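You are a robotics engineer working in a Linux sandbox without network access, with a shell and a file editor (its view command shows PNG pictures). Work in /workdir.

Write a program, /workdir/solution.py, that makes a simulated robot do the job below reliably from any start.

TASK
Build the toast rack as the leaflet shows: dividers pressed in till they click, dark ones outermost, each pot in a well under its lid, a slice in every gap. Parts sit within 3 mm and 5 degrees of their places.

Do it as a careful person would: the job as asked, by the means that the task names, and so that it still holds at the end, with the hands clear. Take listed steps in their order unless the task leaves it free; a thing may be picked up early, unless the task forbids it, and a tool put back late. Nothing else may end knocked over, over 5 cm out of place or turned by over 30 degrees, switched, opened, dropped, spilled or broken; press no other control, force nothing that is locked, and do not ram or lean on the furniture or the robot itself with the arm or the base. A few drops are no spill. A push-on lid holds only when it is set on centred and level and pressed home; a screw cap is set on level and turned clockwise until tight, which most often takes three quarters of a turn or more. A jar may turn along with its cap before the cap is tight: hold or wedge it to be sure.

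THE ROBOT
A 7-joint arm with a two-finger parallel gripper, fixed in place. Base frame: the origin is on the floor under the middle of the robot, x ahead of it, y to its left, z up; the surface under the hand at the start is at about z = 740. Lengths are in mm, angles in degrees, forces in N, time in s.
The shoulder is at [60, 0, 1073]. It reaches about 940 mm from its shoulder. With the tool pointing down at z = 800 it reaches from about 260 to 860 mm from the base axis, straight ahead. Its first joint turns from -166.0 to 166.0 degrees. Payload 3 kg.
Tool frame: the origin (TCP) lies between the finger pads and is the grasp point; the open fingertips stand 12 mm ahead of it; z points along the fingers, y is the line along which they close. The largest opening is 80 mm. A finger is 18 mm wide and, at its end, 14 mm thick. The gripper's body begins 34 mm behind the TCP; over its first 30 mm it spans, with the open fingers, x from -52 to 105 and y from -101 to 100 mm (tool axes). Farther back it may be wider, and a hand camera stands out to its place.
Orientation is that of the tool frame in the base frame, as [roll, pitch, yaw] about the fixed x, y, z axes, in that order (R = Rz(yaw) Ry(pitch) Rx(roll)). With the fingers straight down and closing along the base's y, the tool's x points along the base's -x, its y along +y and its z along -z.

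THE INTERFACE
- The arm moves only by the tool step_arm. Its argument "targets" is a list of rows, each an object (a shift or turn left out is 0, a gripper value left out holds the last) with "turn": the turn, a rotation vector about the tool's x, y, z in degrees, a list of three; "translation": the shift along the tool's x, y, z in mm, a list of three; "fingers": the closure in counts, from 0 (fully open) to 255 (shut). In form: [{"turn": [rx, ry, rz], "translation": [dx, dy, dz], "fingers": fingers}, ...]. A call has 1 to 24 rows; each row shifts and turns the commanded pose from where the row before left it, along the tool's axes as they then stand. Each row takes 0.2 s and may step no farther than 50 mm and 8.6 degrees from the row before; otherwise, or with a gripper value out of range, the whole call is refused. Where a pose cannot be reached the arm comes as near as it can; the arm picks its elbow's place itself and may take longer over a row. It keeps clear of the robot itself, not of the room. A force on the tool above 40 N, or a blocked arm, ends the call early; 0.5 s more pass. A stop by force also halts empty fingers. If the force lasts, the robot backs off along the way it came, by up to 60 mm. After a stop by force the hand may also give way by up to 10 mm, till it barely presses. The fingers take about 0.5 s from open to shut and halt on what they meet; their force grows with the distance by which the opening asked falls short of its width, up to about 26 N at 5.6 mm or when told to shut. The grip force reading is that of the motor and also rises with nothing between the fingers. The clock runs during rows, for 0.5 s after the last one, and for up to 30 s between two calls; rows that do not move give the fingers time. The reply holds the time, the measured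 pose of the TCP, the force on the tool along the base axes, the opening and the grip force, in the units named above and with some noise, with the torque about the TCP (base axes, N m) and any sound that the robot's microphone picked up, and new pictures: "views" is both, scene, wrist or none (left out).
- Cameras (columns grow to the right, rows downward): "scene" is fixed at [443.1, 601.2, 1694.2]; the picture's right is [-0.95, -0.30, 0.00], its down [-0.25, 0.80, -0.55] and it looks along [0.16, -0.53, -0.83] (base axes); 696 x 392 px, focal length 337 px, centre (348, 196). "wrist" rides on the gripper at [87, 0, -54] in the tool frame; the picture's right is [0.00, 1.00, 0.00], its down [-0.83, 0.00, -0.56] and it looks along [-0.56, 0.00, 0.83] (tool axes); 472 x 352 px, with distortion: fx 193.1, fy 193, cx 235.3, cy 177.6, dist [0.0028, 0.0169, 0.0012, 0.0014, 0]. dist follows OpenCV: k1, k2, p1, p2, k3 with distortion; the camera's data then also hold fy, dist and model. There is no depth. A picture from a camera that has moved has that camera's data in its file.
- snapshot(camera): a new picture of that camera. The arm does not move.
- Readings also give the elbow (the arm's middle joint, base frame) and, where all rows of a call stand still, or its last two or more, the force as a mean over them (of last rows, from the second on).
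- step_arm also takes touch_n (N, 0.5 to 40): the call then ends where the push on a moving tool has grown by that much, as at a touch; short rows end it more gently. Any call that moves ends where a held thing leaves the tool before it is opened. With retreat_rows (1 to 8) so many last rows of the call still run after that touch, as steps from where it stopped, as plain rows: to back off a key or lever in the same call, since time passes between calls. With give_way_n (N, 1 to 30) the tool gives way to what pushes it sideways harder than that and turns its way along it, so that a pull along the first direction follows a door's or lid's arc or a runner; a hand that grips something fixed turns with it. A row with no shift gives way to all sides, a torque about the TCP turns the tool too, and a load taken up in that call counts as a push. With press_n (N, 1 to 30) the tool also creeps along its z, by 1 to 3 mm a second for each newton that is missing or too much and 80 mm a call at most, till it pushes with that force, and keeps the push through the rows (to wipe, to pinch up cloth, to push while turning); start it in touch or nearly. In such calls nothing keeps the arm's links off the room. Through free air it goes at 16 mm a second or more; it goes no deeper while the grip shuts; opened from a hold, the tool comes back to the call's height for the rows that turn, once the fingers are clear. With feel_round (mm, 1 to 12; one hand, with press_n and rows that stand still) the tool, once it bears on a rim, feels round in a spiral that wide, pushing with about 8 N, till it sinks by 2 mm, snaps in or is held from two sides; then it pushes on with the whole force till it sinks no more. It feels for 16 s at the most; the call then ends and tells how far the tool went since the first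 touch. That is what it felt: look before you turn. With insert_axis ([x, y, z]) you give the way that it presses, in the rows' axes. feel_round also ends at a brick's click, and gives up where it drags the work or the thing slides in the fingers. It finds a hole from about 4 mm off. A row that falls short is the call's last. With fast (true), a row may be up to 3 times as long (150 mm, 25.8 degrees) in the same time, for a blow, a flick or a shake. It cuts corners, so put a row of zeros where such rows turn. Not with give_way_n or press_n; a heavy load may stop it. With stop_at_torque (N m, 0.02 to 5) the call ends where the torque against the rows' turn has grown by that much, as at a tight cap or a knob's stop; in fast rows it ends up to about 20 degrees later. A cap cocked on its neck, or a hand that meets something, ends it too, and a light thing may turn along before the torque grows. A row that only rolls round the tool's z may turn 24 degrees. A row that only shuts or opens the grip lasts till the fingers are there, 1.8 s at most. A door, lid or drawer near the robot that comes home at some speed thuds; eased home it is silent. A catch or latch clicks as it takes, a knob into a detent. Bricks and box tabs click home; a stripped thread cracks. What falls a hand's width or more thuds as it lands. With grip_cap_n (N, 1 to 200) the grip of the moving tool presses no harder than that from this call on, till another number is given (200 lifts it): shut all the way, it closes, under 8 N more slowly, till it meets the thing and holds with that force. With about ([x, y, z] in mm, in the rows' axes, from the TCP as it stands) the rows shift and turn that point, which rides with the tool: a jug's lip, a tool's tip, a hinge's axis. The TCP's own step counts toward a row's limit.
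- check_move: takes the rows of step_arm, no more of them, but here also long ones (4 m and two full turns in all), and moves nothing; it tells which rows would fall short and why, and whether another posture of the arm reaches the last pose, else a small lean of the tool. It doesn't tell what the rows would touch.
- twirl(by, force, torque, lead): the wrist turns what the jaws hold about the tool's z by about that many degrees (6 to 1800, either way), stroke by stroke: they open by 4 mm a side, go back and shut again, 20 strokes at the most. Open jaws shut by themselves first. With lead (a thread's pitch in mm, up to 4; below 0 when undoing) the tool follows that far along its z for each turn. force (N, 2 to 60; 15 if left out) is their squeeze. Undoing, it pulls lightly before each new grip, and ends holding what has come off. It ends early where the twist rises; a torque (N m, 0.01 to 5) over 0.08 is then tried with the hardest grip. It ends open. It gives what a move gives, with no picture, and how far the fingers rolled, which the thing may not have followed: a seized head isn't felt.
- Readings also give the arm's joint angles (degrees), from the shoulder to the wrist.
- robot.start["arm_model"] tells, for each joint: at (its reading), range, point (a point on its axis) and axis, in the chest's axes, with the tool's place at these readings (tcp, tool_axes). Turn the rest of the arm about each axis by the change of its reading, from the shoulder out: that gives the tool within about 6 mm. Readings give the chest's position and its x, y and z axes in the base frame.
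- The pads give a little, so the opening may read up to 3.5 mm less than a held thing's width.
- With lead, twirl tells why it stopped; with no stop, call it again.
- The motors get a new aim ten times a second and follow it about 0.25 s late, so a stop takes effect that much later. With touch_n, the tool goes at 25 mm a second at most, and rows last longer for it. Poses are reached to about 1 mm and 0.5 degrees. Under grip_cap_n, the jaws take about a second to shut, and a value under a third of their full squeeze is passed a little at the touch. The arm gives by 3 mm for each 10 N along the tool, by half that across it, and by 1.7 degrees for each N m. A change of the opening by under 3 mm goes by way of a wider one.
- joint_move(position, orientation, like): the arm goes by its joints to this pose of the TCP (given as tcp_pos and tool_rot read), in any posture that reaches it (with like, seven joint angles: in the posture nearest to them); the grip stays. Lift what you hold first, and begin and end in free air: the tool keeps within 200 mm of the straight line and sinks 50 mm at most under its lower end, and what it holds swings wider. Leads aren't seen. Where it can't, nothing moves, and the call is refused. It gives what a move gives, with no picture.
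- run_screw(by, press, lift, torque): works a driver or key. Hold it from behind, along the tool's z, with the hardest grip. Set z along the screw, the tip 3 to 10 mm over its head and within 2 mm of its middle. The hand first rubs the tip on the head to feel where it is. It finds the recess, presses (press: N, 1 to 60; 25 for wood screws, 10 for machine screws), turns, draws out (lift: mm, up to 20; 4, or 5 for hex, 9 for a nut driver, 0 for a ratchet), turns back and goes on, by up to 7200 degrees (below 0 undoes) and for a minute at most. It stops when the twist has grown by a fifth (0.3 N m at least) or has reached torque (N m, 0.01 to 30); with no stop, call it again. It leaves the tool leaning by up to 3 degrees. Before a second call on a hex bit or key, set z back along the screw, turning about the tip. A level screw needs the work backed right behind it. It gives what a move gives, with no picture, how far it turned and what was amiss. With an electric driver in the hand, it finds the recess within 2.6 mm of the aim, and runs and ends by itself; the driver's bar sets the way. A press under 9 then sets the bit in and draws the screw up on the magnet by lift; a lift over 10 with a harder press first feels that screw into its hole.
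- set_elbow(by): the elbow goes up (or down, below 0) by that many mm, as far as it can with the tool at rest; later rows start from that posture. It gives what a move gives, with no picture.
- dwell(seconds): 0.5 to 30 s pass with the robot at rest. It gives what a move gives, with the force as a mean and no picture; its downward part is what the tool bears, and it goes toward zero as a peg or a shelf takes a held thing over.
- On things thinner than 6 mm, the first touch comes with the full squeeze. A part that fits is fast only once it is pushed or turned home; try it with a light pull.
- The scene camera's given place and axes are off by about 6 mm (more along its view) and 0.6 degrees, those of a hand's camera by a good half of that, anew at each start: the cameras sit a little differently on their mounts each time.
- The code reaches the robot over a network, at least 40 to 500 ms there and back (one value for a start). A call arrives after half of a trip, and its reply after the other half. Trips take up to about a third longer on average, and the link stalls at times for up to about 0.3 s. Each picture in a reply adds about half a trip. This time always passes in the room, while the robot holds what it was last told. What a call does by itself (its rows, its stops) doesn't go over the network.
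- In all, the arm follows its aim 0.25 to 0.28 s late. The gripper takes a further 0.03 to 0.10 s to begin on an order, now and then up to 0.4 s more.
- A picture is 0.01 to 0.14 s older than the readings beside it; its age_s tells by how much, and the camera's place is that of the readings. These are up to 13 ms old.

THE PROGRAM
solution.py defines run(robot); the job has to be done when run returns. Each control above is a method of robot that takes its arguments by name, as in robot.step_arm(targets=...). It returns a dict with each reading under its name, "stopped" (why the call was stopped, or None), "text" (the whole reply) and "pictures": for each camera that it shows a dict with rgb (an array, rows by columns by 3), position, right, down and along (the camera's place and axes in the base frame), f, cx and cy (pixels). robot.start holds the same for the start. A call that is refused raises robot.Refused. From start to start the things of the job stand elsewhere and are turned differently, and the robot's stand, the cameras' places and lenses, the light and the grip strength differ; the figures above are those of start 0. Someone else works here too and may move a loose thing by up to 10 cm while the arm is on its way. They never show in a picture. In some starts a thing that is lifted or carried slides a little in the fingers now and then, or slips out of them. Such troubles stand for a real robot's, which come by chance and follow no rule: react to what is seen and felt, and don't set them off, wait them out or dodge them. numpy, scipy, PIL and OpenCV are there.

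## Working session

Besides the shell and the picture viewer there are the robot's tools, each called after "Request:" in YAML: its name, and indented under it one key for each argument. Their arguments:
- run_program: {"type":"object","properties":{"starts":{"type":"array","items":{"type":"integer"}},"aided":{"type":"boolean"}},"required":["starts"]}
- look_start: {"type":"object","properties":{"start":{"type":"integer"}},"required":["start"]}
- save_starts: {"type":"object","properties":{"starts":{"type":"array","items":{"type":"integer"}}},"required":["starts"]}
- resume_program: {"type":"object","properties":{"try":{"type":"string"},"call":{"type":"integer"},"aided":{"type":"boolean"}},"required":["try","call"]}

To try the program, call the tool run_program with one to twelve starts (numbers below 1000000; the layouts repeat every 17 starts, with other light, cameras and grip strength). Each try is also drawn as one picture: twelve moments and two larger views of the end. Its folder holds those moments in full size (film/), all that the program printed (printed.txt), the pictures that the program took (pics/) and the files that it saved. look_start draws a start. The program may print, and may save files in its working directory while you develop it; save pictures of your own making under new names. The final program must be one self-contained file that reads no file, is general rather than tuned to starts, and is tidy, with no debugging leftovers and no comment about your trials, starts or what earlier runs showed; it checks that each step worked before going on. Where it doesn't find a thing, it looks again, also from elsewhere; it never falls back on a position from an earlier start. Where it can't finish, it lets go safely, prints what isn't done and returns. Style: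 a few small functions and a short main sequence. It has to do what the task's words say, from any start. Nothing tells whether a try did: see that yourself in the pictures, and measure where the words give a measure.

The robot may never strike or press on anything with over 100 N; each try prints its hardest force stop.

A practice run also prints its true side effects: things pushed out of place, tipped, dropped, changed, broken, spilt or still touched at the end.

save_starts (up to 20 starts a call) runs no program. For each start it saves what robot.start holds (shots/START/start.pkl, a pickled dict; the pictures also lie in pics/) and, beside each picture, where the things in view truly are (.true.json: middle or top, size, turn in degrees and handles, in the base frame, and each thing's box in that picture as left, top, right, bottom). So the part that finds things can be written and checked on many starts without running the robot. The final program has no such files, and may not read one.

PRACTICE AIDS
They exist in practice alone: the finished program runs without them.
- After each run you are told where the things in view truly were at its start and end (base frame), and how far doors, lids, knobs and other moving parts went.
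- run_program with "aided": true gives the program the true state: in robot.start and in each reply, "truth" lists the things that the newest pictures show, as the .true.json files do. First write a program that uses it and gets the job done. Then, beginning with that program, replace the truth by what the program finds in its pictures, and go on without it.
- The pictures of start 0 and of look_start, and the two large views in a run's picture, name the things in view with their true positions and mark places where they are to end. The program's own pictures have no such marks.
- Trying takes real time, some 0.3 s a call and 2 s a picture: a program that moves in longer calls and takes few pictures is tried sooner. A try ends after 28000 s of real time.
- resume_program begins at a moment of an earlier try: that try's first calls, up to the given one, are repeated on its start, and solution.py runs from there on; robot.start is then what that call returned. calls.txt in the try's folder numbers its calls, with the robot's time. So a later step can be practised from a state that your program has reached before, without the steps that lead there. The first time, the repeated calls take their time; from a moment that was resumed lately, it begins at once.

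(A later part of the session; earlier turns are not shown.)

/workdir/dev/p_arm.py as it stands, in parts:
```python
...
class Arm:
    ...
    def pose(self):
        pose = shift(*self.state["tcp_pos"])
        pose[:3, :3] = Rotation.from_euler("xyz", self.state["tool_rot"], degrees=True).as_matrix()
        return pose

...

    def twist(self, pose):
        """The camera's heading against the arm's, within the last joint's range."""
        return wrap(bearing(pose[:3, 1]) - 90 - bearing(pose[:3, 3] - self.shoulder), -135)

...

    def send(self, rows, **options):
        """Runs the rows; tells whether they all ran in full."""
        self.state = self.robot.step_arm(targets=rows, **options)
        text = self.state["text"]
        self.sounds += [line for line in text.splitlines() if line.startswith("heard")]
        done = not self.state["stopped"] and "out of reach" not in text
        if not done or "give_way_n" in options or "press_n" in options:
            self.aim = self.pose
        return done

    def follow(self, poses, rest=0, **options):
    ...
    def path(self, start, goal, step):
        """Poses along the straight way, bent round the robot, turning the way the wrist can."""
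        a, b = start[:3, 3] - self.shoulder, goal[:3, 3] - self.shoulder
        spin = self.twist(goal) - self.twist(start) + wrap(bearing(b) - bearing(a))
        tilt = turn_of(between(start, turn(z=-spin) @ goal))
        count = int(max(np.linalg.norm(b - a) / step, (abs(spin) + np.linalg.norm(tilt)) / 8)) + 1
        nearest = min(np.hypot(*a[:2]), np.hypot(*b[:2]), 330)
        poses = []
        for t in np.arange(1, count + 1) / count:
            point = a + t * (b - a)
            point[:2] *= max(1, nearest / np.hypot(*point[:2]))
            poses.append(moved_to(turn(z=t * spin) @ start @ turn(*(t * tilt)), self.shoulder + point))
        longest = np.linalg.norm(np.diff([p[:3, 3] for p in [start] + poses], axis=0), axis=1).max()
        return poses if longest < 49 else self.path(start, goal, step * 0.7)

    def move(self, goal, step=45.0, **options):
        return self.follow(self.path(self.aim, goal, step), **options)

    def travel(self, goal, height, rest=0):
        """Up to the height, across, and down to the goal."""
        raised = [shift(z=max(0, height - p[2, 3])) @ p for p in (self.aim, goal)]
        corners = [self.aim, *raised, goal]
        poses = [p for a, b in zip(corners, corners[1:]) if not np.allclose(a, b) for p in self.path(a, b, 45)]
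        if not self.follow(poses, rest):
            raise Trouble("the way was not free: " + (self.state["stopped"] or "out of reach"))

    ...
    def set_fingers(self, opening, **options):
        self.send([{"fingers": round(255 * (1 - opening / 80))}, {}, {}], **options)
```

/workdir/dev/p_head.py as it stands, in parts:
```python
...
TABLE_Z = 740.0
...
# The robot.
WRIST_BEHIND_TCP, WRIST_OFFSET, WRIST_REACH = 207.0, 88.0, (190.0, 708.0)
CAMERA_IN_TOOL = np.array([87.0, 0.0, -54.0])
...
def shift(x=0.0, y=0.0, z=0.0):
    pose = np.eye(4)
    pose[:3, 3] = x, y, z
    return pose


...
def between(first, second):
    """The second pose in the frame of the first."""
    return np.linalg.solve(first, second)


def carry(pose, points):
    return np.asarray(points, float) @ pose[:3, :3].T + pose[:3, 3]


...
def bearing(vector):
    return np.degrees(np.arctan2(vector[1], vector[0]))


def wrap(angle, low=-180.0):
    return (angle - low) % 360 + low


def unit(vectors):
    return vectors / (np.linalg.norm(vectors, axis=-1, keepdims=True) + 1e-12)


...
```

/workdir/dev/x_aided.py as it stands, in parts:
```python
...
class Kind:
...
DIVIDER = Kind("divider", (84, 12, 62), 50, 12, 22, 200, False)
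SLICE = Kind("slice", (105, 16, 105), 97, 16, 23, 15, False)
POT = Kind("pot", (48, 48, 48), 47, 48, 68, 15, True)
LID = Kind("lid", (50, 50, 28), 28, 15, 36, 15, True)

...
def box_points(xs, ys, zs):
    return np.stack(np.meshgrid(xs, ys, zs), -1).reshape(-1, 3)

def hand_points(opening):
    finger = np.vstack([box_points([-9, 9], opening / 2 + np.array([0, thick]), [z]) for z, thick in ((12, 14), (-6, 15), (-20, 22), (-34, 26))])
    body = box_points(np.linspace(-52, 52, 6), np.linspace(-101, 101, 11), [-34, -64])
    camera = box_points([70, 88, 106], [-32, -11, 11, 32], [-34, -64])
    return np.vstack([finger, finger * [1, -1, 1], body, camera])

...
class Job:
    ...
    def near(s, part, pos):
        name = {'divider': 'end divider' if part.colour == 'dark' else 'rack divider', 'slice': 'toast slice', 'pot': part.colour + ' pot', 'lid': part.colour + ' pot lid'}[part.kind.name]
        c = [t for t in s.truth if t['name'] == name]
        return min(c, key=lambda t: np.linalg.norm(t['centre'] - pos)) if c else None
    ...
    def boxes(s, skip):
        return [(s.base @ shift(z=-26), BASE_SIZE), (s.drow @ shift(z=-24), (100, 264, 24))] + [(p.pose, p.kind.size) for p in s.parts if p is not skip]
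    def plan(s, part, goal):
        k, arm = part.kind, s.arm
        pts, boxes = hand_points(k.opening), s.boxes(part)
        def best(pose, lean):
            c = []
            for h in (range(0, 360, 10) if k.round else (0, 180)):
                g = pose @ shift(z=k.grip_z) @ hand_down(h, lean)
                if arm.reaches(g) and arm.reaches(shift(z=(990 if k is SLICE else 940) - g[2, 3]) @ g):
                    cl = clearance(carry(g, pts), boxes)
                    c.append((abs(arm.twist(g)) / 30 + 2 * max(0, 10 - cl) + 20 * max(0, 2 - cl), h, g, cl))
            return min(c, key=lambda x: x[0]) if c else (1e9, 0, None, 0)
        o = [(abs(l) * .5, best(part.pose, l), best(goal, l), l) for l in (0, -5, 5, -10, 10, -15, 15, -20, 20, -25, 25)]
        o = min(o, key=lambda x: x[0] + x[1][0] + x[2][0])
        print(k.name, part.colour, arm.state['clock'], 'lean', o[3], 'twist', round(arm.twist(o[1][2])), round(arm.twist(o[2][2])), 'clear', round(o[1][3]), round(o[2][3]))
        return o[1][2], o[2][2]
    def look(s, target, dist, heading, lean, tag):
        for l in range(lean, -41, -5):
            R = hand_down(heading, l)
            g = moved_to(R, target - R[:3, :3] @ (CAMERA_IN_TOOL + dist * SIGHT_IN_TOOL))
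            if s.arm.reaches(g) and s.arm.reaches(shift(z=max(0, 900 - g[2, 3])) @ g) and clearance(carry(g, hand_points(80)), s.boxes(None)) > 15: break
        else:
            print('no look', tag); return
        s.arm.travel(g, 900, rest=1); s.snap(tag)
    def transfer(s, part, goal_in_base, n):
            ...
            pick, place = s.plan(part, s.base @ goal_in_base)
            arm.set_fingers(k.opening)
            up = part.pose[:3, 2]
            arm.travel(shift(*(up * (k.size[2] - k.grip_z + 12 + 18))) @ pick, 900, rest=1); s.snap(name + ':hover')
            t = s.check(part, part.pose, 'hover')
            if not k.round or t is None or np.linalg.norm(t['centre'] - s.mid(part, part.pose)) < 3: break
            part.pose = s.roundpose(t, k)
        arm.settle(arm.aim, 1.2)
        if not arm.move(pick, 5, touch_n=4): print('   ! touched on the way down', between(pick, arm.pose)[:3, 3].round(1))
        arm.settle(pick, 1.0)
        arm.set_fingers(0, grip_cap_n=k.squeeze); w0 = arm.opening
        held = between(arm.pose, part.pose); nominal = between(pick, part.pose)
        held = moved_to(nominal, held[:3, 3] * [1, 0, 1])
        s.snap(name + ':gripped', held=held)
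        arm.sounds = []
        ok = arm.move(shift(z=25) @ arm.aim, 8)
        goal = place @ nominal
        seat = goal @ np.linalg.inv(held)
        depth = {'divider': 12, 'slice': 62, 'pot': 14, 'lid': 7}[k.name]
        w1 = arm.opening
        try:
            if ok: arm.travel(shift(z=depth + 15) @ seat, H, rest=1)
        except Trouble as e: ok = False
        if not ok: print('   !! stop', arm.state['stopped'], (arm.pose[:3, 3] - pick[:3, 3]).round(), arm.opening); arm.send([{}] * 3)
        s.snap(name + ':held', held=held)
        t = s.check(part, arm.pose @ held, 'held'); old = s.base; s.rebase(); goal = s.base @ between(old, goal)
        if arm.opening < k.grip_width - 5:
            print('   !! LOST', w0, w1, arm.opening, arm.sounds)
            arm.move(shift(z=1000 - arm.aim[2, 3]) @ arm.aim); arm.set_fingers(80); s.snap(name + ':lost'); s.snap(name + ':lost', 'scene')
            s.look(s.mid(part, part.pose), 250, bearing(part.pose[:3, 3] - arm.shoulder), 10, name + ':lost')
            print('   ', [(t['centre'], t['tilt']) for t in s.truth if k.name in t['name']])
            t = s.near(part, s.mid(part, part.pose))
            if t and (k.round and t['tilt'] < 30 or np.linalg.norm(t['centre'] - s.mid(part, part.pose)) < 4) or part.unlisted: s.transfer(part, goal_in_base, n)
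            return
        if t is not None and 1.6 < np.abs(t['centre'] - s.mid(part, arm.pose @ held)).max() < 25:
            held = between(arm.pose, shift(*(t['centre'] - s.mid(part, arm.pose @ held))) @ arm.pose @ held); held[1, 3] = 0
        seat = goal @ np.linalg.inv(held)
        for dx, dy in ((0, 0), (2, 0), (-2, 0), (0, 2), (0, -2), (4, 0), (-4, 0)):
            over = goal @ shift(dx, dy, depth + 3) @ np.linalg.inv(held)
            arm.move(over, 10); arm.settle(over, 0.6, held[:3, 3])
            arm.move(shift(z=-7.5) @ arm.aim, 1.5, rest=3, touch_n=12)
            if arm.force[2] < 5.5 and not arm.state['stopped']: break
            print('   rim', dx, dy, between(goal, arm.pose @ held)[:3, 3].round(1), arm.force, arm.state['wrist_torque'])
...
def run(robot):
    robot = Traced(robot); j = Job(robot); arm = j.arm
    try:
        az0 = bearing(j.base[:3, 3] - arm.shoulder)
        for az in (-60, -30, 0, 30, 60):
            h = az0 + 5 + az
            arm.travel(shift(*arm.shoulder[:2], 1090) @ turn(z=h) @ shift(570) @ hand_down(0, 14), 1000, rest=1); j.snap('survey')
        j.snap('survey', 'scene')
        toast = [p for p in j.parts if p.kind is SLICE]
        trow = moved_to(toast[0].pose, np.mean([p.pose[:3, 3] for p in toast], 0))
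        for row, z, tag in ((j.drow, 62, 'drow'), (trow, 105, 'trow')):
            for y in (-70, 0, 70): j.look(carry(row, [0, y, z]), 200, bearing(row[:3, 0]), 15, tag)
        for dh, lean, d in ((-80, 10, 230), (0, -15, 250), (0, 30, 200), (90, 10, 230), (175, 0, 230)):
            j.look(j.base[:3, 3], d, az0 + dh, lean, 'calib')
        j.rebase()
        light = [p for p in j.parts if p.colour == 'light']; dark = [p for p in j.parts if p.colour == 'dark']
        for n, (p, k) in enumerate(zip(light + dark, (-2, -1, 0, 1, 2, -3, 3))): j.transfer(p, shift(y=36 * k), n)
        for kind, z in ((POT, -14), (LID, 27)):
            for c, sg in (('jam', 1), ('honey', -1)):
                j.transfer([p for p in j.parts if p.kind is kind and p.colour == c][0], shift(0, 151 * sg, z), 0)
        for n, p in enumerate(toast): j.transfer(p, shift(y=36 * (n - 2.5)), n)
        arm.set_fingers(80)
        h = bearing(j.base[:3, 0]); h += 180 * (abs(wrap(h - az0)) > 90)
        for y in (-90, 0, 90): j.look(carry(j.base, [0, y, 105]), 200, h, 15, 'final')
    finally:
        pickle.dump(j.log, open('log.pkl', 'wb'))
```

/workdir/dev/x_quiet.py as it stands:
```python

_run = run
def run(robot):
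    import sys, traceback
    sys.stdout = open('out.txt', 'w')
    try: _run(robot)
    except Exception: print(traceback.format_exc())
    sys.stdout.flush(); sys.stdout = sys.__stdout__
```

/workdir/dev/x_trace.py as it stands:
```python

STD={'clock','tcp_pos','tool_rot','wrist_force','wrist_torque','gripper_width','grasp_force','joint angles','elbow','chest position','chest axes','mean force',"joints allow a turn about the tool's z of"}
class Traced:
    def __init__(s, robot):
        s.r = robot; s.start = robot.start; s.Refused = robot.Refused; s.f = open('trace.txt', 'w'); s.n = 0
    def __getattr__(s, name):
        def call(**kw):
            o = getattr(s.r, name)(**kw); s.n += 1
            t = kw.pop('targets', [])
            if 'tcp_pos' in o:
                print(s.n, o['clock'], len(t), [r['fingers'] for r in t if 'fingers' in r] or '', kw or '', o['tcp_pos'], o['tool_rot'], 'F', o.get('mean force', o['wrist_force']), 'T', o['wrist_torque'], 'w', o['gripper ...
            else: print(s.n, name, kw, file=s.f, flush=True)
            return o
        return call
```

```bash
cd /workdir/dev
python3 - <<'E'
s=open('p_arm.py').read()
a=s.index("    def twist"); b=s.index("    def send")
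s=s[:a]+'''    def posture(self, pose):
        """With the elbow up: the wrist's distance from the shoulder, its bend and the hand's twist."""
        flange = carry(np.linalg.inv(pose), self.shoulder) + [0, 0, WRIST_BEHIND_TCP]
        out, along = np.hypot(*flange[:2]) - WRIST_OFFSET, -flange[2]
        span = np.hypot(out, along)
        corner = np.arccos(np.clip((FOREARM ** 2 + span ** 2 - UPPER_ARM ** 2) / (2 * FOREARM * span), -1, 1))
        bend = np.degrees(np.arctan2(out, along) - corner) - FOREARM_KINK
        return span, bend, wrap(-bearing(flange), -135)

    def twist(self, pose):
        return self.posture(pose)[2]

    def reaches(self, pose):
        span, bend, twist = self.posture(pose)
        return 200 < span < 708 and bend > -24 and -100 < twist < 190

    def raise_elbow(self):
        if abs(self.state["joint angles"][2]) > 25:
            self.state = self.robot.set_elbow(by=150)

'''+s[b:]
s=s.replace('''        raised = [shift''','''        self.raise_elbow()
        raised = [shift''')
open('p_arm.py','w').write(s)
s=open('p_head.py').read()
s=s.replace("WRIST_BEHIND_TCP, WRIST_OFFSET, WRIST_REACH = 207.0, 88.0, (190.0, 708.0)","UPPER_ARM, FOREARM, FOREARM_KINK = 326.6, 392.8, 12.1\nWRIST_BEHIND_TCP, WRIST_OFFSET = 207.0, 88.0")
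open('p_head.py','w').write(s)
s=open('x_aided.py').read()
s=s.replace("    def plan(s, part, goal):",'''    def relief(s, skip, margin):
        H = np.full((1200, 1200), TABLE_Z + 10, np.float32)
        items = [carry(p, box_points([-z[0] / 2, z[0] / 2], [-z[1] / 2, z[1] / 2], [0, z[2]])) for p, z in s.boxes(skip) + [(s.trow @ shift(z=-12), (130, 260, 36))]]
        for c in sorted(items, key=lambda c: c[:, 2].max()):
            cv2.fillConvexPoly(H, cv2.convexHull(np.round(c[:, :2] / 2 + 600).astype(np.int32)), float(c[:, 2].max()))
        H = cv2.dilate(H, cv2.getStructuringElement(cv2.MORPH_ELLIPSE, (margin + 1, margin + 1)))
        return lambda p: H[(p[..., 1] / 2 + 600.5).astype(int), (p[..., 0] / 2 + 600.5).astype(int)]
    def route(s, part, held, goal):
        arm, k = s.arm, part.kind
        H = s.relief(part, 10)
        pts = np.vstack([hand_points(k.grip_width), carry(held, box_points(np.linspace(-.5, .5, 6) * k.size[0], np.linspace(-.5, .5, 3) * k.size[1], [-12 if k is DIVIDER else 0]))])
        start = arm.aim; best = None
        side = unit(np.cross(goal[:3, 3] - start[:3, 3], [0, 0, 1]))
        for out in ((0,) if k.round else (0, -1, 1)):
            for into in (0, -1, 1):
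                a = shift(*(out * (k.size[0] + 25) * part.pose[:3, 0])) @ start
                b = shift(*(into * (k.size[0] / 2 + 75) * s.base[:3, 0])) @ goal
                for bow in (0, -70, 70, -140, 140):
                    mid = arm.path(a, b, 25 - abs(bow) / 20)
                    mid = [shift(*(side * bow * np.sin(np.pi * (i + 1) / len(mid)))) @ p for i, p in enumerate(mid)]
                    P = np.array([start] + arm.path(start, a, 25) + mid + arm.path(b, goal, 25))
                    W = np.einsum('nij,pj->npi', P[:, :3, :3], pts) + P[:, None, :3, 3]
                    P[:, 2, 3] = ndimage.maximum_filter1d(P[:, 2, 3] + (H(W) + 18 - W[..., 2]).max(1), 3)
                    if not all(arm.reaches(p) for p in P[::2]): continue
                    fall = (P @ held)[:, 2, 3] - TABLE_Z
                    cost = (1 + (fall / 40) ** 2).sum()
                    if best is None or cost < best[0]: best = cost, P, (out, into, bow, round(fall.max()))
        print('   route', best[2], len(best[1]))
        P = [start, *best[1]]
        return [p for a, b in zip(P, P[1:]) for p in arm.path(a, b, 32)]
    def plan(s, part, goal):''')
s=s.replace("if ok: arm.travel(shift(z=depth + 15) @ seat, H, rest=1)","ok = arm.follow(s.route(part, held, seat), rest=1)")
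s=s.replace("        ok = arm.move(shift(z=25) @ arm.aim, 8)\n","")
s=s.replace("        for row, z, tag in","        j.trow = trow\n        for row, z, tag in")
s=s.replace("(abs(spin) + np.linalg.norm(tilt)) / 8","(abs(spin) + np.linalg.norm(tilt)) / 8")
a=s.index("            arm.move(shift(z=1000 - arm"); b=s.index("        if t is not None and 1.6")
s=s[:a]+'''            drop = arm.pose @ held; c = drop[:3, 3] * [1, 1, 0] + [0, 0, 765]
            arm.move(shift(z=920 - arm.aim[2, 3]) @ arm.aim); arm.set_fingers(80)
            for dh, l in ((-70, 10), (0, 25), (70, 10)): s.look(c, 260, bearing(c - arm.shoulder) + dh, l, name + ':lost'); s.log[-1]['drop'] = drop
            t = s.near(part, c); print('    ! now', c.round(), t and (t['centre'], t['yaw'], t['tilt']))
            if t and (k.round and t['tilt'] < 30 or np.linalg.norm(t['centre'] - s.mid(part, part.pose)) < 4): s.transfer(part, goal_in_base, n)
            else: part.pose = shift(*c[:2], 700)
            return
'''+s[b:]
s=s.replace("if not arm.move(pick, 5, touch_n=4): print('   ! touched on the way down', between(pick, arm.pose)[:3, 3].round(1))","if not arm.move(pick, 5, touch_n=4):\n            print('   ! touched on the way down', between(pick, arm.pose)[:3, 3].round(1)); return")
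s=s.replace('POT = Kind("pot", (48, 48, 48), 47, 48, 68, 15, True)','POT = Kind("pot", (48, 48, 48), 44, 48, 68, 25, True)').replace('LID = Kind("lid", (50, 50, 28), 28, 15, 36, 15, True)','LID = Kind("lid", (50, 50, 28), 27, 15, 36, 25, True)').replace('97, 16, 23, 15, False','95, 16, 23, 20, False')
open('x_aided.py','w').write(s)
E
cat p_head.py p_arm.py x_trace.py x_aided.py x_quiet.py > ../solution.py
```

```text
(no output)
```

Request:
run_program:
  starts: [2,4,5,6,8,10,11,13,14,15,16,17]
  aided: true

```text
start 2: the program ran to its end; ended at 48 s after 29 calls; force stops 0; side effects: none; picture: runs/008_start2/film.png
truly, at the start (base frame, mm): marble base middle [584.0, -28.0, 753.0], turned -81.0 degrees; jam pot middle [620.0, 500.0, 764.0], turned 94.0 degrees; jam pot lid middle [463.0, 329.0, 754.0], turned -33.0 degrees; honey pot middle [479.0, 237.0, 764.0], turned -127.0 degrees; honey pot lid middle [569.0, 276.0, 764.0], turned -5.0 degrees; toast slice middle [563.0, -283.0, 804.0], turned 5.0 degrees; toast slice middle [567.0, -319.0, 804.0], turned 5.0 degrees; toast slice middle [570.0, -354.0, 804.0], turned 5.0 degrees; toast slice middle [573.0, -390.0, 804.0], turned 5.0 degrees; toast slice middle [576.0, -426.0, 804.0], turned 5.0 degrees; toast slice middle [579.0, -462.0, 804.0], turned 5.0 degrees; end divider middle [665.0, 356.0, 789.0], turned -90.0 degrees; rack divider middle [665.0, 428.0, 789.0], turned -90.0 degrees; rack divider middle [665.0, 392.0, 789.0], turned -90.0 degrees; rack divider middle [665.0, 320.0, 789.0], turned -90.0 degrees; rack divider middle [665.0, 248.0, 789.0], turned -90.0 degrees
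truly, at the end (base frame, mm): marble base middle [584.0, -28.0, 753.0], turned -81.0 degrees; jam pot middle [620.0, 500.0, 764.0], turned 94.0 degrees; jam pot lid middle [463.0, 329.0, 754.0], turned -33.0 degrees; honey pot middle [479.0, 237.0, 764.0], turned -127.0 degrees; honey pot lid middle [569.0, 276.0, 764.0], turned -5.0 degrees; toast slice middle [563.0, -283.0, 804.0], turned 5.0 degrees; toast slice middle [567.0, -319.0, 804.0], turned 5.0 degrees; toast slice middle [570.0, -354.0, 804.0], turned 5.0 degrees; toast slice middle [573.0, -390.0, 804.0], turned 5.0 degrees; toast slice middle [576.0, -426.0, 804.0], turned 5.0 degrees; toast slice middle [579.0, -462.0, 804.0], turned 5.0 degrees; end divider middle [665.0, 356.0, 789.0], turned -90.0 degrees; rack divider middle [665.0, 428.0, 789.0], turned -90.0 degrees; rack divider middle [665.0, 392.0, 789.0], turned -90.0 degrees; rack divider middle [665.0, 320.0, 789.0], turned -90.0 degrees; rack divider middle [665.0, 248.0, 789.0], turned -90.0 degrees

start 4: the program ran to its end; ended at 43 s after 28 calls; force stops 0; side effects: none; picture: runs/008_start4/film.png
truly, at the start (base frame, mm): marble base middle [590.0, -184.0, 753.0], turned -179.0 degrees; jam pot middle [625.0, 210.0, 774.0], turned 167.0 degrees; jam pot lid middle [835.0, 334.0, 754.0], turned 14.0 degrees; honey pot middle [557.0, -37.0, 764.0], turned 72.0 degrees; honey pot lid middle [717.0, 328.0, 754.0], turned 8.0 degrees; toast slice middle [622.0, -437.0, 804.0], turned 11.0 degrees; toast slice middle [629.0, -473.0, 804.0], turned 11.0 degrees; toast slice middle [636.0, -508.0, 804.0], turned 11.0 degrees; toast slice middle [643.0, -543.0, 804.0], turned 11.0 degrees; toast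 slice middle [650.0, -579.0, 804.0], turned 11.0 degrees; toast slice middle [657.0, -614.0, 804.0], turned 11.0 degrees; end divider middle [765.0, 206.0, 789.0], turned -90.0 degrees; rack divider middle [765.0, 278.0, 789.0], turned -90.0 degrees; rack divider middle [765.0, 242.0, 789.0], turned -90.0 degrees; rack divider middle [765.0, 170.0, 789.0], turned -90.0 degrees; rack divider middle [765.0, 98.0, 789.0], turned -90.0 degrees
truly, at the end (base frame, mm): marble base middle [590.0, -184.0, 753.0], turned -179.0 degrees; jam pot middle [625.0, 210.0, 774.0], turned 167.0 degrees; jam pot lid middle [835.0, 334.0, 754.0], turned 14.0 degrees; honey pot middle [557.0, -37.0, 764.0], turned 72.0 degrees; honey pot lid middle [717.0, 328.0, 754.0], turned 8.0 degrees; toast slice middle [622.0, -437.0, 804.0], turned 11.0 degrees; toast slice middle [629.0, -473.0, 804.0], turned 11.0 degrees; toast slice middle [636.0, -508.0, 804.0], turned 11.0 degrees; toast slice middle [643.0, -543.0, 804.0], turned 11.0 degrees; toast slice middle [650.0, -579.0, 804.0], turned 11.0 degrees; toast slice middle [657.0, -614.0, 804.0], turned 11.0 degrees; end divider middle [765.0, 206.0, 789.0], turned -90.0 degrees; rack divider middle [765.0, 278.0, 789.0], turned -90.0 degrees; rack divider middle [765.0, 242.0, 789.0], turned -90.0 degrees; rack divider middle [765.0, 170.0, 789.0], turned -90.0 degrees; rack divider middle [765.0, 98.0, 789.0], turned -90.0 degrees

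start 5: the program ran to its end; ended at 41 s after 28 calls; force stops 0; side effects: none; picture: runs/008_start5/film.png
truly, at the start (base frame, mm): marble base middle [594.0, -40.0, 753.0], turned -95.0 degrees; jam pot middle [515.0, 420.0, 764.0], turned 81.0 degrees; jam pot lid middle [541.0, 349.0, 759.0], turned -73.0 degrees; honey pot middle [687.0, 510.0, 764.0], turned -39.0 degrees; honey pot lid middle [741.0, -34.0, 754.0], turned -67.0 degrees; toast slice middle [623.0, -288.0, 804.0], turned 1.0 degrees; toast slice middle [624.0, -324.0, 804.0], turned 1.0 degrees; toast slice middle [625.0, -360.0, 804.0], turned 1.0 degrees; toast slice middle [626.0, -396.0, 804.0], turned 1.0 degrees; toast slice middle [627.0, -432.0, 804.0], turned 1.0 degrees; toast slice middle [628.0, -468.0, 804.0], turned 1.0 degrees; end divider middle [715.0, 356.0, 789.0], turned -90.0 degrees; rack divider middle [715.0, 428.0, 789.0], turned -90.0 degrees; rack divider middle [715.0, 392.0, 789.0], turned -90.0 degrees; rack divider middle [715.0, 320.0, 789.0], turned -90.0 degrees; rack divider middle [715.0, 248.0, 789.0], turned -90.0 degrees
truly, at the end (base frame, mm): marble base middle [594.0, -40.0, 753.0], turned -95.0 degrees; jam pot middle [515.0, 420.0, 764.0], turned 81.0 degrees; honey pot middle [687.0, 510.0, 764.0], turned -39.0 degrees; honey pot lid middle [741.0, -34.0, 754.0], turned -67.0 degrees; toast slice middle [623.0, -288.0, 804.0], turned 1.0 degrees; toast slice middle [624.0, -324.0, 804.0], turned 1.0 degrees; toast slice middle [625.0, -360.0, 804.0], turned 1.0 degrees; toast slice middle [626.0, -396.0, 804.0], turned 1.0 degrees; toast slice middle [627.0, -432.0, 804.0], turned 1.0 degrees; toast slice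 middle [628.0, -468.0, 804.0], turned 1.0 degrees; end divider middle [715.0, 356.0, 789.0], turned -90.0 degrees; rack divider middle [715.0, 428.0, 789.0], turned -90.0 degrees; rack divider middle [715.0, 392.0, 789.0], turned -90.0 degrees; rack divider middle [715.0, 320.0, 789.0], turned -90.0 degrees; ribbed bread board middle [625.0, -378.0, 758.0], turned -89.0 degrees; orange napkin middle [870.0, -236.0, 747.0], its own corners [[738.0, -276.0, 741.0], [995.0, -285.0, 741.0], [1001.0, -152.0, 741.0], [739.0, -178.0, 741.0]], 46% lying open

start 6: the program ran to its end; ended at 58 s after 29 calls; force stops 0; side effects: none; picture: runs/008_start6/film.png
truly, at the start (base frame, mm): marble base middle [549.0, -16.0, 753.0], turned -165.0 degrees; jam pot middle [590.0, 290.0, 770.0], turned 78.0 degrees; jam pot lid middle [864.0, 160.0, 754.0], turned -74.0 degrees; honey pot middle [858.0, 294.0, 764.0], turned -78.0 degrees; honey pot lid middle [574.0, 154.0, 754.0], turned 16.0 degrees; toast slice middle [647.0, -334.0, 804.0], turned -7.0 degrees; toast slice middle [643.0, -369.0, 804.0], turned -7.0 degrees; toast slice middle [638.0, -405.0, 804.0], turned -7.0 degrees; toast slice middle [634.0, -441.0, 804.0], turned -7.0 degrees; toast slice middle [629.0, -477.0, 804.0], turned -7.0 degrees; toast slice middle [625.0, -512.0, 804.0], turned -7.0 degrees; end divider middle [765.0, 306.0, 789.0], turned -90.0 degrees; rack divider middle [765.0, 378.0, 789.0], turned -90.0 degrees; rack divider middle [765.0, 342.0, 789.0], turned -90.0 degrees; rack divider middle [765.0, 270.0, 789.0], turned -90.0 degrees; rack divider middle [765.0, 198.0, 789.0], turned -90.0 degrees
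truly, at the end (base frame, mm): marble base middle [549.0, -16.0, 753.0], turned -165.0 degrees; jam pot lid middle [864.0, 160.0, 754.0], turned -74.0 degrees; honey pot middle [858.0, 294.0, 764.0], turned -78.0 degrees; toast slice middle [647.0, -334.0, 804.0], turned -7.0 degrees; toast slice middle [643.0, -369.0, 804.0], turned -7.0 degrees; toast slice middle [638.0, -405.0, 804.0], turned -7.0 degrees; toast slice middle [634.0, -441.0, 804.0], turned -7.0 degrees; toast slice middle [629.0, -477.0, 804.0], turned -7.0 degrees; toast slice middle [625.0, -512.0, 804.0], turned -7.0 degrees; rack divider middle [765.0, 198.0, 789.0], turned -90.0 degrees; rack divider middle [765.0, 162.0, 789.0], turned -90.0 degrees; ribbed bread board middle [636.0, -423.0, 758.0], turned -97.0 degrees

start 8: the program ran to its end; ended at 46 s after 29 calls; force stops 0; side effects: none; picture: runs/008_start8/film.png
truly, at the start (base frame, mm): marble base middle [516.0, -218.0, 753.0], turned 9.0 degrees; jam pot middle [547.0, 271.0, 764.0], turned 68.0 degrees; jam pot lid middle [717.0, -75.0, 754.0], turned 81.0 degrees; honey pot middle [531.0, -66.0, 764.0], turned 53.0 degrees; honey pot lid middle [518.0, 49.0, 764.0], turned 144.0 degrees; toast slice middle [575.0, -476.0, 804.0], turned 5.0 degrees; toast slice middle [578.0, -512.0, 804.0], turned 5.0 degrees; toast slice middle [582.0, -548.0, 804.0], turned 5.0 degrees; toast slice middle [585.0, -584.0, 804.0], turned 5.0 degrees; toast slice middle [588.0, -620.0, 804.0], turned 5.0 degrees; toast slice middle [591.0, -656.0, 804.0], turned 5.0 degrees; end divider middle [656.0, 157.0, 789.0], turned -88.0 degrees; rack divider middle [654.0, 229.0, 789.0], turned -88.0 degrees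; rack divider middle [655.0, 193.0, 789.0], turned -88.0 degrees; rack divider middle [657.0, 121.0, 789.0], turned -88.0 degrees; rack divider middle [660.0, 49.0, 789.0], turned -88.0 degrees
truly, at the end (base frame, mm): marble base middle [516.0, -218.0, 753.0], turned 9.0 degrees; jam pot middle [547.0, 271.0, 764.0], turned 68.0 degrees; jam pot lid middle [717.0, -75.0, 754.0], turned 81.0 degrees; honey pot middle [531.0, -66.0, 764.0], turned 53.0 degrees; toast slice middle [575.0, -476.0, 804.0], turned 5.0 degrees; toast slice middle [578.0, -512.0, 804.0], turned 5.0 degrees; toast slice middle [582.0, -548.0, 804.0], turned 5.0 degrees; toast slice middle [585.0, -584.0, 804.0], turned 5.0 degrees; toast slice middle [588.0, -620.0, 804.0], turned 5.0 degrees; toast slice middle [591.0, -656.0, 804.0], turned 5.0 degrees; end divider middle [656.0, 157.0, 789.0], turned -88.0 degrees; rack divider middle [654.0, 229.0, 789.0], turned -88.0 degrees; rack divider middle [655.0, 193.0, 789.0], turned -88.0 degrees; rack divider middle [657.0, 121.0, 789.0], turned -88.0 degrees; rack divider middle [660.0, 49.0, 789.0], turned -88.0 degrees; rack divider middle [661.0, 13.0, 789.0], turned -88.0 degrees

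start 10: the program ran to its end; ended at 45 s after 27 calls; force stops 0; side effects: none; picture: runs/008_start10/film.png
truly, at the start (base frame, mm): marble base middle [598.0, -233.0, 753.0], turned 179.0 degrees; jam pot middle [482.0, 163.0, 769.0], turned -147.0 degrees; jam pot lid middle [551.0, 296.0, 754.0], turned 154.0 degrees; honey pot middle [493.0, 76.0, 771.0], turned -171.0 degrees; honey pot lid middle [730.0, -50.0, 754.0], turned -99.0 degrees; toast slice middle [604.0, -480.0, 804.0], turned -13.0 degrees; toast slice middle [596.0, -515.0, 804.0], turned -13.0 degrees; toast slice middle [588.0, -550.0, 804.0], turned -13.0 degrees; toast slice middle [579.0, -585.0, 804.0], turned -13.0 degrees; toast slice middle [571.0, -620.0, 804.0], turned -13.0 degrees; toast slice middle [563.0, -655.0, 804.0], turned -13.0 degrees; end divider middle [665.0, 156.0, 789.0], turned -90.0 degrees; rack divider middle [665.0, 228.0, 789.0], turned -90.0 degrees; rack divider middle [665.0, 192.0, 789.0], turned -90.0 degrees; rack divider middle [665.0, 120.0, 789.0], turned -90.0 degrees; rack divider middle [665.0, 48.0, 789.0], turned -90.0 degrees
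truly, at the end (base frame, mm): marble base middle [598.0, -233.0, 753.0], turned 179.0 degrees; jam pot middle [482.0, 163.0, 769.0], turned -147.0 degrees; jam pot lid middle [551.0, 296.0, 754.0], turned 154.0 degrees; honey pot middle [493.0, 76.0, 771.0], turned -171.0 degrees; honey pot lid middle [730.0, -50.0, 754.0], turned -99.0 degrees; toast slice middle [604.0, -480.0, 804.0], turned -13.0 degrees; toast slice middle [596.0, -515.0, 804.0], turned -13.0 degrees; toast slice middle [588.0, -550.0, 804.0], turned -13.0 degrees; toast slice middle [579.0, -585.0, 804.0], turned -13.0 degrees; toast slice middle [571.0, -620.0, 804.0], turned -13.0 degrees; toast slice middle [563.0, -655.0, 804.0], turned -13.0 degrees; orange napkin middle [820.0, -436.0, 747.0], its own corners [[688.0, -475.0, 741.0], [945.0, -485.0, 741.0], [951.0, -352.0, 741.0], [689.0, -377.0, 741.0]], 46% lying open; ribbed bread board middle [584.0, -567.0, 758.0], turned -103.0 degrees; toast rack leaflet middle [921.0, -117.0, 873.0], turned -91.0 degrees; divider board middle [610.0, 120.0, 752.0], turned -90.0 degrees

start 11: the program ran to its end; ended at 44 s after 28 calls; force stops 0; side effects: none; picture: runs/008_start11/film.png
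truly, at the start (base frame, mm): marble base middle [681.0, -44.0, 753.0], turned -1.0 degrees; jam pot middle [567.0, 402.0, 764.0], turned 101.0 degrees; jam pot lid middle [628.0, 264.0, 764.0], turned -4.0 degrees; honey pot middle [852.0, 191.0, 764.0], turned 160.0 degrees; honey pot lid middle [671.0, 426.0, 754.0], turned -83.0 degrees; toast slice middle [699.0, -329.0, 804.0], turned 2.0 degrees; toast slice middle [701.0, -365.0, 804.0], turned 2.0 degrees; toast slice middle [702.0, -401.0, 804.0], turned 2.0 degrees; toast slice middle [704.0, -437.0, 804.0], turned 2.0 degrees; toast slice middle [705.0, -473.0, 804.0], turned 2.0 degrees; toast slice middle [707.0, -509.0, 804.0], turned 2.0 degrees; end divider middle [765.0, 306.0, 789.0], turned -90.0 degrees; rack divider middle [765.0, 378.0, 789.0], turned -90.0 degrees; rack divider middle [765.0, 342.0, 789.0], turned -90.0 degrees; rack divider middle [765.0, 270.0, 789.0], turned -90.0 degrees; rack divider middle [765.0, 198.0, 789.0], turned -90.0 degrees
truly, at the end (base frame, mm): marble base middle [681.0, -44.0, 753.0], turned -1.0 degrees; jam pot middle [567.0, 402.0, 764.0], turned 101.0 degrees; jam pot lid middle [628.0, 264.0, 764.0], turned -4.0 degrees; honey pot middle [852.0, 191.0, 764.0], turned 160.0 degrees; honey pot lid middle [671.0, 426.0, 754.0], turned -83.0 degrees; toast slice middle [699.0, -329.0, 804.0], turned 2.0 degrees; toast slice middle [701.0, -365.0, 804.0], turned 2.0 degrees; toast slice middle [702.0, -401.0, 804.0], turned 2.0 degrees; toast slice middle [704.0, -437.0, 804.0], turned 2.0 degrees; toast slice middle [705.0, -473.0, 804.0], turned 2.0 degrees; toast slice middle [707.0, -509.0, 804.0], turned 2.0 degrees; end divider middle [765.0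, 306.0, 789.0], turned -90.0 degrees; rack divider middle [765.0, 378.0, 789.0], turned -90.0 degrees; rack divider middle [765.0, 342.0, 789.0], turned -90.0 degrees; rack divider middle [765.0, 270.0, 789.0], turned -90.0 degrees; rack divider middle [765.0, 198.0, 789.0], turned -90.0 degrees

start 13: the program ran to its end; ended at 61 s after 29 calls; force stops 0; side effects: none; picture: runs/008_start13/film.png
truly, at the start (base frame, mm): marble base middle [484.0, -175.0, 753.0], turned -54.0 degrees; jam pot middle [508.0, 248.0, 774.0], turned -43.0 degrees; jam pot lid middle [474.0, 133.0, 754.0], turned -32.0 degrees; honey pot middle [506.0, 346.0, 764.0], turned 162.0 degrees; honey pot lid middle [645.0, 375.0, 754.0], turned 157.0 degrees; toast slice middle [534.0, -429.0, 804.0], turned 5.0 degrees; toast slice middle [538.0, -465.0, 804.0], turned 5.0 degrees; toast slice middle [541.0, -501.0, 804.0], turned 5.0 degrees; toast slice middle [545.0, -536.0, 804.0], turned 5.0 degrees; toast slice middle [548.0, -572.0, 804.0], turned 5.0 degrees; toast slice middle [551.0, -608.0, 804.0], turned 5.0 degrees; end divider middle [665.0, 206.0, 789.0], turned -90.0 degrees; rack divider middle [665.0, 278.0, 789.0], turned -90.0 degrees; rack divider middle [665.0, 242.0, 789.0], turned -90.0 degrees; rack divider middle [665.0, 170.0, 789.0], turned -90.0 degrees; rack divider middle [665.0, 98.0, 789.0], turned -90.0 degrees
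truly, at the end (base frame, mm): marble base middle [484.0, -175.0, 753.0], turned -54.0 degrees; jam pot middle [508.0, 248.0, 774.0], turned -43.0 degrees; jam pot lid middle [474.0, 133.0, 754.0], turned -32.0 degrees; toast slice middle [534.0, -429.0, 804.0], turned 5.0 degrees; toast slice middle [538.0, -465.0, 804.0], turned 5.0 degrees; toast slice middle [541.0, -501.0, 804.0], turned 5.0 degrees; toast slice middle [545.0, -536.0, 804.0], turned 5.0 degrees; toast slice middle [548.0, -572.0, 804.0], turned 5.0 degrees; toast slice middle [551.0, -608.0, 804.0], turned 5.0 degrees; ribbed bread board middle [543.0, -519.0, 758.0], turned -85.0 degrees; orange napkin middle [820.0, -386.0, 747.0], its own corners [[688.0, -426.0, 741.0], [945.0, -435.0, 741.0], [951.0, -302.0, 741.0], [689.0, -328.0, 741.0]], 46% lying open; divider board middle [610.0, 170.0, 752.0], turned -90.0 degrees

start 14: the program ran to its end; ended at 43 s after 29 calls; force stops 0; side effects: none; picture: runs/008_start14/film.png
truly, at the start (base frame, mm): marble base middle [517.0, -171.0, 753.0], turned 118.0 degrees; jam pot middle [514.0, 229.0, 764.0], turned -102.0 degrees; jam pot lid middle [690.0, 333.0, 754.0], turned 162.0 degrees; honey pot middle [724.0, -131.0, 764.0], turned -67.0 degrees; honey pot lid middle [595.0, 236.0, 764.0], turned -4.0 degrees; toast slice middle [577.0, -430.0, 804.0], turned -2.0 degrees; toast slice middle [575.0, -466.0, 804.0], turned -2.0 degrees; toast slice middle [574.0, -502.0, 804.0], turned -2.0 degrees; toast slice middle [573.0, -538.0, 804.0], turned -2.0 degrees; toast slice middle [571.0, -574.0, 804.0], turned -2.0 degrees; toast slice middle [570.0, -610.0, 804.0], turned -2.0 degrees; end divider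 middle [715.0, 206.0, 789.0], turned -90.0 degrees; rack divider middle [715.0, 278.0, 789.0], turned -90.0 degrees; rack divider middle [715.0, 242.0, 789.0], turned -90.0 degrees; rack divider middle [715.0, 170.0, 789.0], turned -90.0 degrees; rack divider middle [715.0, 98.0, 789.0], turned -90.0 degrees
truly, at the end (base frame, mm): marble base middle [517.0, -171.0, 753.0], turned 118.0 degrees; honey pot middle [724.0, -131.0, 764.0], turned -67.0 degrees; toast slice middle [577.0, -430.0, 804.0], turned -2.0 degrees; toast slice middle [575.0, -466.0, 804.0], turned -2.0 degrees; toast slice middle [574.0, -502.0, 804.0], turned -2.0 degrees; toast slice middle [573.0, -538.0, 804.0], turned -2.0 degrees; toast slice middle [571.0, -574.0, 804.0], turned -2.0 degrees; toast slice middle [570.0, -610.0, 804.0], turned -2.0 degrees; end divider middle [715.0, 206.0, 789.0], turned -90.0 degrees; rack divider middle [715.0, 278.0, 789.0], turned -90.0 degrees; rack divider middle [715.0, 242.0, 789.0], turned -90.0 degrees; rack divider middle [715.0, 170.0, 789.0], turned -90.0 degrees; rack divider middle [715.0, 98.0, 789.0], turned -90.0 degrees; rack divider middle [715.0, 62.0, 789.0], turned -90.0 degrees; end divider middle [715.0, 134.0, 789.0], turned -90.0 degrees; ribbed bread board middle [573.0, -520.0, 758.0], turned -92.0 degrees

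start 15: the program ran to its end; ended at 48 s after 29 calls; force stops 0; side effects: none; picture: runs/008_start15/film.png
truly, at the start (base frame, mm): marble base middle [503.0, -245.0, 753.0], turned 87.0 degrees; jam pot middle [471.0, 156.0, 764.0], turned 102.0 degrees; jam pot lid middle [572.0, 317.0, 754.0], turned -176.0 degrees; honey pot middle [665.0, 283.0, 764.0], turned 63.0 degrees; honey pot lid middle [455.0, -10.0, 754.0], turned -73.0 degrees; toast slice middle [565.0, -485.0, 804.0], turned 0.0 degrees; toast slice middle [565.0, -521.0, 804.0], turned 0.0 degrees; toast slice middle [565.0, -557.0, 804.0], turned 0.0 degrees; toast slice middle [565.0, -593.0, 804.0], turned 0.0 degrees; toast slice middle [565.0, -629.0, 804.0], turned 0.0 degrees; toast slice middle [565.0, -665.0, 804.0], turned 0.0 degrees; end divider middle [665.0, 156.0, 789.0], turned -90.0 degrees; rack divider middle [665.0, 228.0, 789.0], turned -90.0 degrees; rack divider middle [665.0, 192.0, 789.0], turned -90.0 degrees; rack divider middle [665.0, 120.0, 789.0], turned -90.0 degrees; rack divider middle [665.0, 48.0, 789.0], turned -90.0 degrees
truly, at the end (base frame, mm): marble base middle [503.0, -245.0, 753.0], turned 87.0 degrees; jam pot middle [471.0, 156.0, 764.0], turned 102.0 degrees; jam pot lid middle [572.0, 317.0, 754.0], turned -176.0 degrees; honey pot middle [665.0, 283.0, 764.0], turned 63.0 degrees; honey pot lid middle [455.0, -10.0, 754.0], turned -73.0 degrees; toast slice middle [565.0, -485.0, 804.0], turned 0.0 degrees; toast slice middle [565.0, -521.0, 804.0], turned 0.0 degrees; toast slice middle [565.0, -557.0, 804.0], turned 0.0 degrees; toast slice middle [565.0, -593.0, 804.0], turned 0.0 degrees; toast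 slice middle [565.0, -629.0, 804.0], turned 0.0 degrees; toast slice middle [565.0, -665.0, 804.0], turned 0.0 degrees; end divider middle [665.0, 156.0, 789.0], turned -90.0 degrees; rack divider middle [665.0, 228.0, 789.0], turned -90.0 degrees; rack divider middle [665.0, 192.0, 789.0], turned -90.0 degrees; rack divider middle [665.0, 120.0, 789.0], turned -90.0 degrees; end divider middle [665.0, 84.0, 789.0], turned -90.0 degrees

start 16: the program ran to its end; ended at 50 s after 30 calls; force stops 0; side effects: none; picture: runs/008_start16/film.png
truly, at the start (base frame, mm): marble base middle [327.0, -439.0, 753.0], turned 64.0 degrees; jam pot middle [739.0, -333.0, 764.0], turned 37.0 degrees; jam pot lid middle [767.0, -150.0, 754.0], turned -146.0 degrees; honey pot middle [588.0, -209.0, 774.0], turned -154.0 degrees; honey pot lid middle [529.0, -158.0, 755.0], turned -128.0 degrees; toast slice middle [108.0, -583.0, 804.0], turned -46.0 degrees; toast slice middle [83.0, -608.0, 804.0], turned -46.0 degrees; toast slice middle [57.0, -633.0, 804.0], turned -46.0 degrees; toast slice middle [31.0, -658.0, 804.0], turned -46.0 degrees; toast slice middle [5.0, -683.0, 804.0], turned -46.0 degrees; toast slice middle [-20.0, -709.0, 804.0], turned -46.0 degrees; end divider middle [687.0, -254.0, 789.0], turned -135.0 degrees; rack divider middle [738.0, -203.0, 789.0], turned -135.0 degrees; rack divider middle [712.0, -228.0, 789.0], turned -135.0 degrees; rack divider middle [661.0, -279.0, 789.0], turned -135.0 degrees; rack divider middle [610.0, -330.0, 789.0], turned -135.0 degrees
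truly, at the end (base frame, mm): marble base middle [327.0, -439.0, 753.0], turned 64.0 degrees; jam pot middle [739.0, -333.0, 764.0], turned 37.0 degrees; jam pot lid middle [767.0, -150.0, 754.0], turned -146.0 degrees; honey pot middle [588.0, -209.0, 774.0], turned -154.0 degrees; honey pot lid middle [529.0, -158.0, 755.0], turned -128.0 degrees; toast slice middle [108.0, -583.0, 804.0], turned -46.0 degrees; toast slice middle [83.0, -608.0, 804.0], turned -46.0 degrees; toast slice middle [57.0, -633.0, 804.0], turned -46.0 degrees; toast slice middle [31.0, -658.0, 804.0], turned -46.0 degrees; toast slice middle [5.0, -683.0, 804.0], turned -46.0 degrees; toast slice middle [-20.0, -709.0, 804.0], turned -46.0 degrees; end divider middle [687.0, -254.0, 789.0], turned -135.0 degrees; rack divider middle [738.0, -203.0, 789.0], turned -135.0 degrees; rack divider middle [712.0, -228.0, 789.0], turned -135.0 degrees; rack divider middle [661.0, -279.0, 789.0], turned -135.0 degrees; rack divider middle [610.0, -330.0, 789.0], turned -135.0 degrees

start 17: the program ran to its end; ended at 41 s after 27 calls; force stops 0; side effects: none; picture: runs/008_start17/film.png
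truly, at the start (base frame, mm): marble base middle [606.0, -27.0, 753.0], turned -95.0 degrees; jam pot middle [799.0, 283.0, 764.0], turned -14.0 degrees; jam pot lid middle [724.0, 80.0, 754.0], turned -84.0 degrees; honey pot middle [693.0, 502.0, 764.0], turned -178.0 degrees; honey pot lid middle [571.0, 420.0, 764.0], turned -107.0 degrees; toast slice middle [625.0, -288.0, 804.0], turned -14.0 degrees; toast slice middle [616.0, -322.0, 804.0], turned -14.0 degrees; toast slice middle [607.0, -357.0, 804.0], turned -14.0 degrees; toast slice middle [598.0, -392.0, 804.0], turned -14.0 degrees; toast slice middle [589.0, -427.0, 804.0], turned -14.0 degrees; toast slice middle [580.0, -462.0, 804.0], turned -14.0 degrees; end divider middle [715.0, 356.0, 789.0], turned -90.0 degrees; rack divider middle [715.0, 428.0, 789.0], turned -90.0 degrees; rack divider middle [715.0, 392.0, 789.0], turned -90.0 degrees; rack divider middle [715.0, 320.0, 789.0], turned -90.0 degrees; rack divider middle [715.0, 248.0, 789.0], turned -90.0 degrees
truly, at the end (base frame, mm): marble base middle [606.0, -27.0, 753.0], turned -95.0 degrees; jam pot middle [799.0, 283.0, 764.0], turned -14.0 degrees; jam pot lid middle [724.0, 80.0, 754.0], turned -84.0 degrees; honey pot middle [693.0, 502.0, 764.0], turned -178.0 degrees; honey pot lid middle [571.0, 420.0, 764.0], turned -107.0 degrees; toast slice middle [625.0, -288.0, 804.0], turned -14.0 degrees; toast slice middle [616.0, -322.0, 804.0], turned -14.0 degrees; toast slice middle [607.0, -357.0, 804.0], turned -14.0 degrees; toast slice middle [598.0, -392.0, 804.0], turned -14.0 degrees; toast slice middle [589.0, -427.0, 804.0], turned -14.0 degrees; end divider middle [715.0, 356.0, 789.0], turned -90.0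 degrees; rack divider middle [715.0, 428.0, 789.0], turned -90.0 degrees; rack divider middle [715.0, 392.0, 789.0], turned -90.0 degrees; rack divider middle [715.0, 320.0, 789.0], turned -90.0 degrees; rack divider middle [715.0, 248.0, 789.0], turned -90.0 degrees; rack divider middle [715.0, 212.0, 789.0], turned -90.0 degrees
```

```bash
cd /workdir; for d in runs/008_*; do echo "== $d"; awk '/^(divider|pot|lid|slice)/{h=$1" "$2} /!|rim|Trouble|Error/{print h":"$0}' $d/out.txt | grep -v 'base moved' | grep -v '\[0. 0. 0.\]' | sed 's/the held thing left.*one//' | head -11 | cut -c1-130; done
```

```text
== runs/008_start10
:    raise Trouble("the way was not free: " + (self.state["stopped"] or "out of reach"))
:<run_path>.Trouble: the way was not free: out of reach
== runs/008_start11
:    raise Trouble("the way was not free: " + (self.state["stopped"] or "out of reach"))
:<run_path>.Trouble: the way was not free: out of reach
== runs/008_start13
:    raise Trouble("the way was not free: " + (self.state["stopped"] or "out of reach"))
:<run_path>.Trouble: the way was not free: out of reach
== runs/008_start14
:    raise Trouble("the way was not free: " + (self.state["stopped"] or "out of reach"))
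:<run_path>.Trouble: the way was not free: out of reach
== runs/008_start15
:    raise Trouble("the way was not free: " + (self.state["stopped"] or "out of reach"))
:<run_path>.Trouble: the way was not free: out of reach
== runs/008_start16
:    raise Trouble("the way was not free: " + (self.state["stopped"] or "out of reach"))
:<run_path>.Trouble: the way was not free: out of reach
== runs/008_start17
:    raise Trouble("the way was not free: " + (self.state["stopped"] or "out of reach"))
:<run_path>.Trouble: the way was not free: out of reach
== runs/008_start2
:    raise Trouble("the way was not free: " + (self.state["stopped"] or "out of reach"))
:<run_path>.Trouble: the way was not free: out of reach
== runs/008_start4
:    raise Trouble("the way was not free: " + (self.state["stopped"] or "out of reach"))
:<run_path>.Trouble: the way was not free: out of reach
== runs/008_start5
:    raise Trouble("the way was not free: " + (self.state["stopped"] or "out of reach"))
:<run_path>.Trouble: the way was not free: out of reach
== runs/008_start6
:    raise Trouble("the way was not free: " + (self.state["stopped"] or "out of reach"))
:<run_path>.Trouble: the way was not free: out of reach
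== runs/008_start8
:    raise Trouble("the way was not free: " + (self.state["stopped"] or "out of reach"))
:<run_path>.Trouble: the way was not free: out of reach
```

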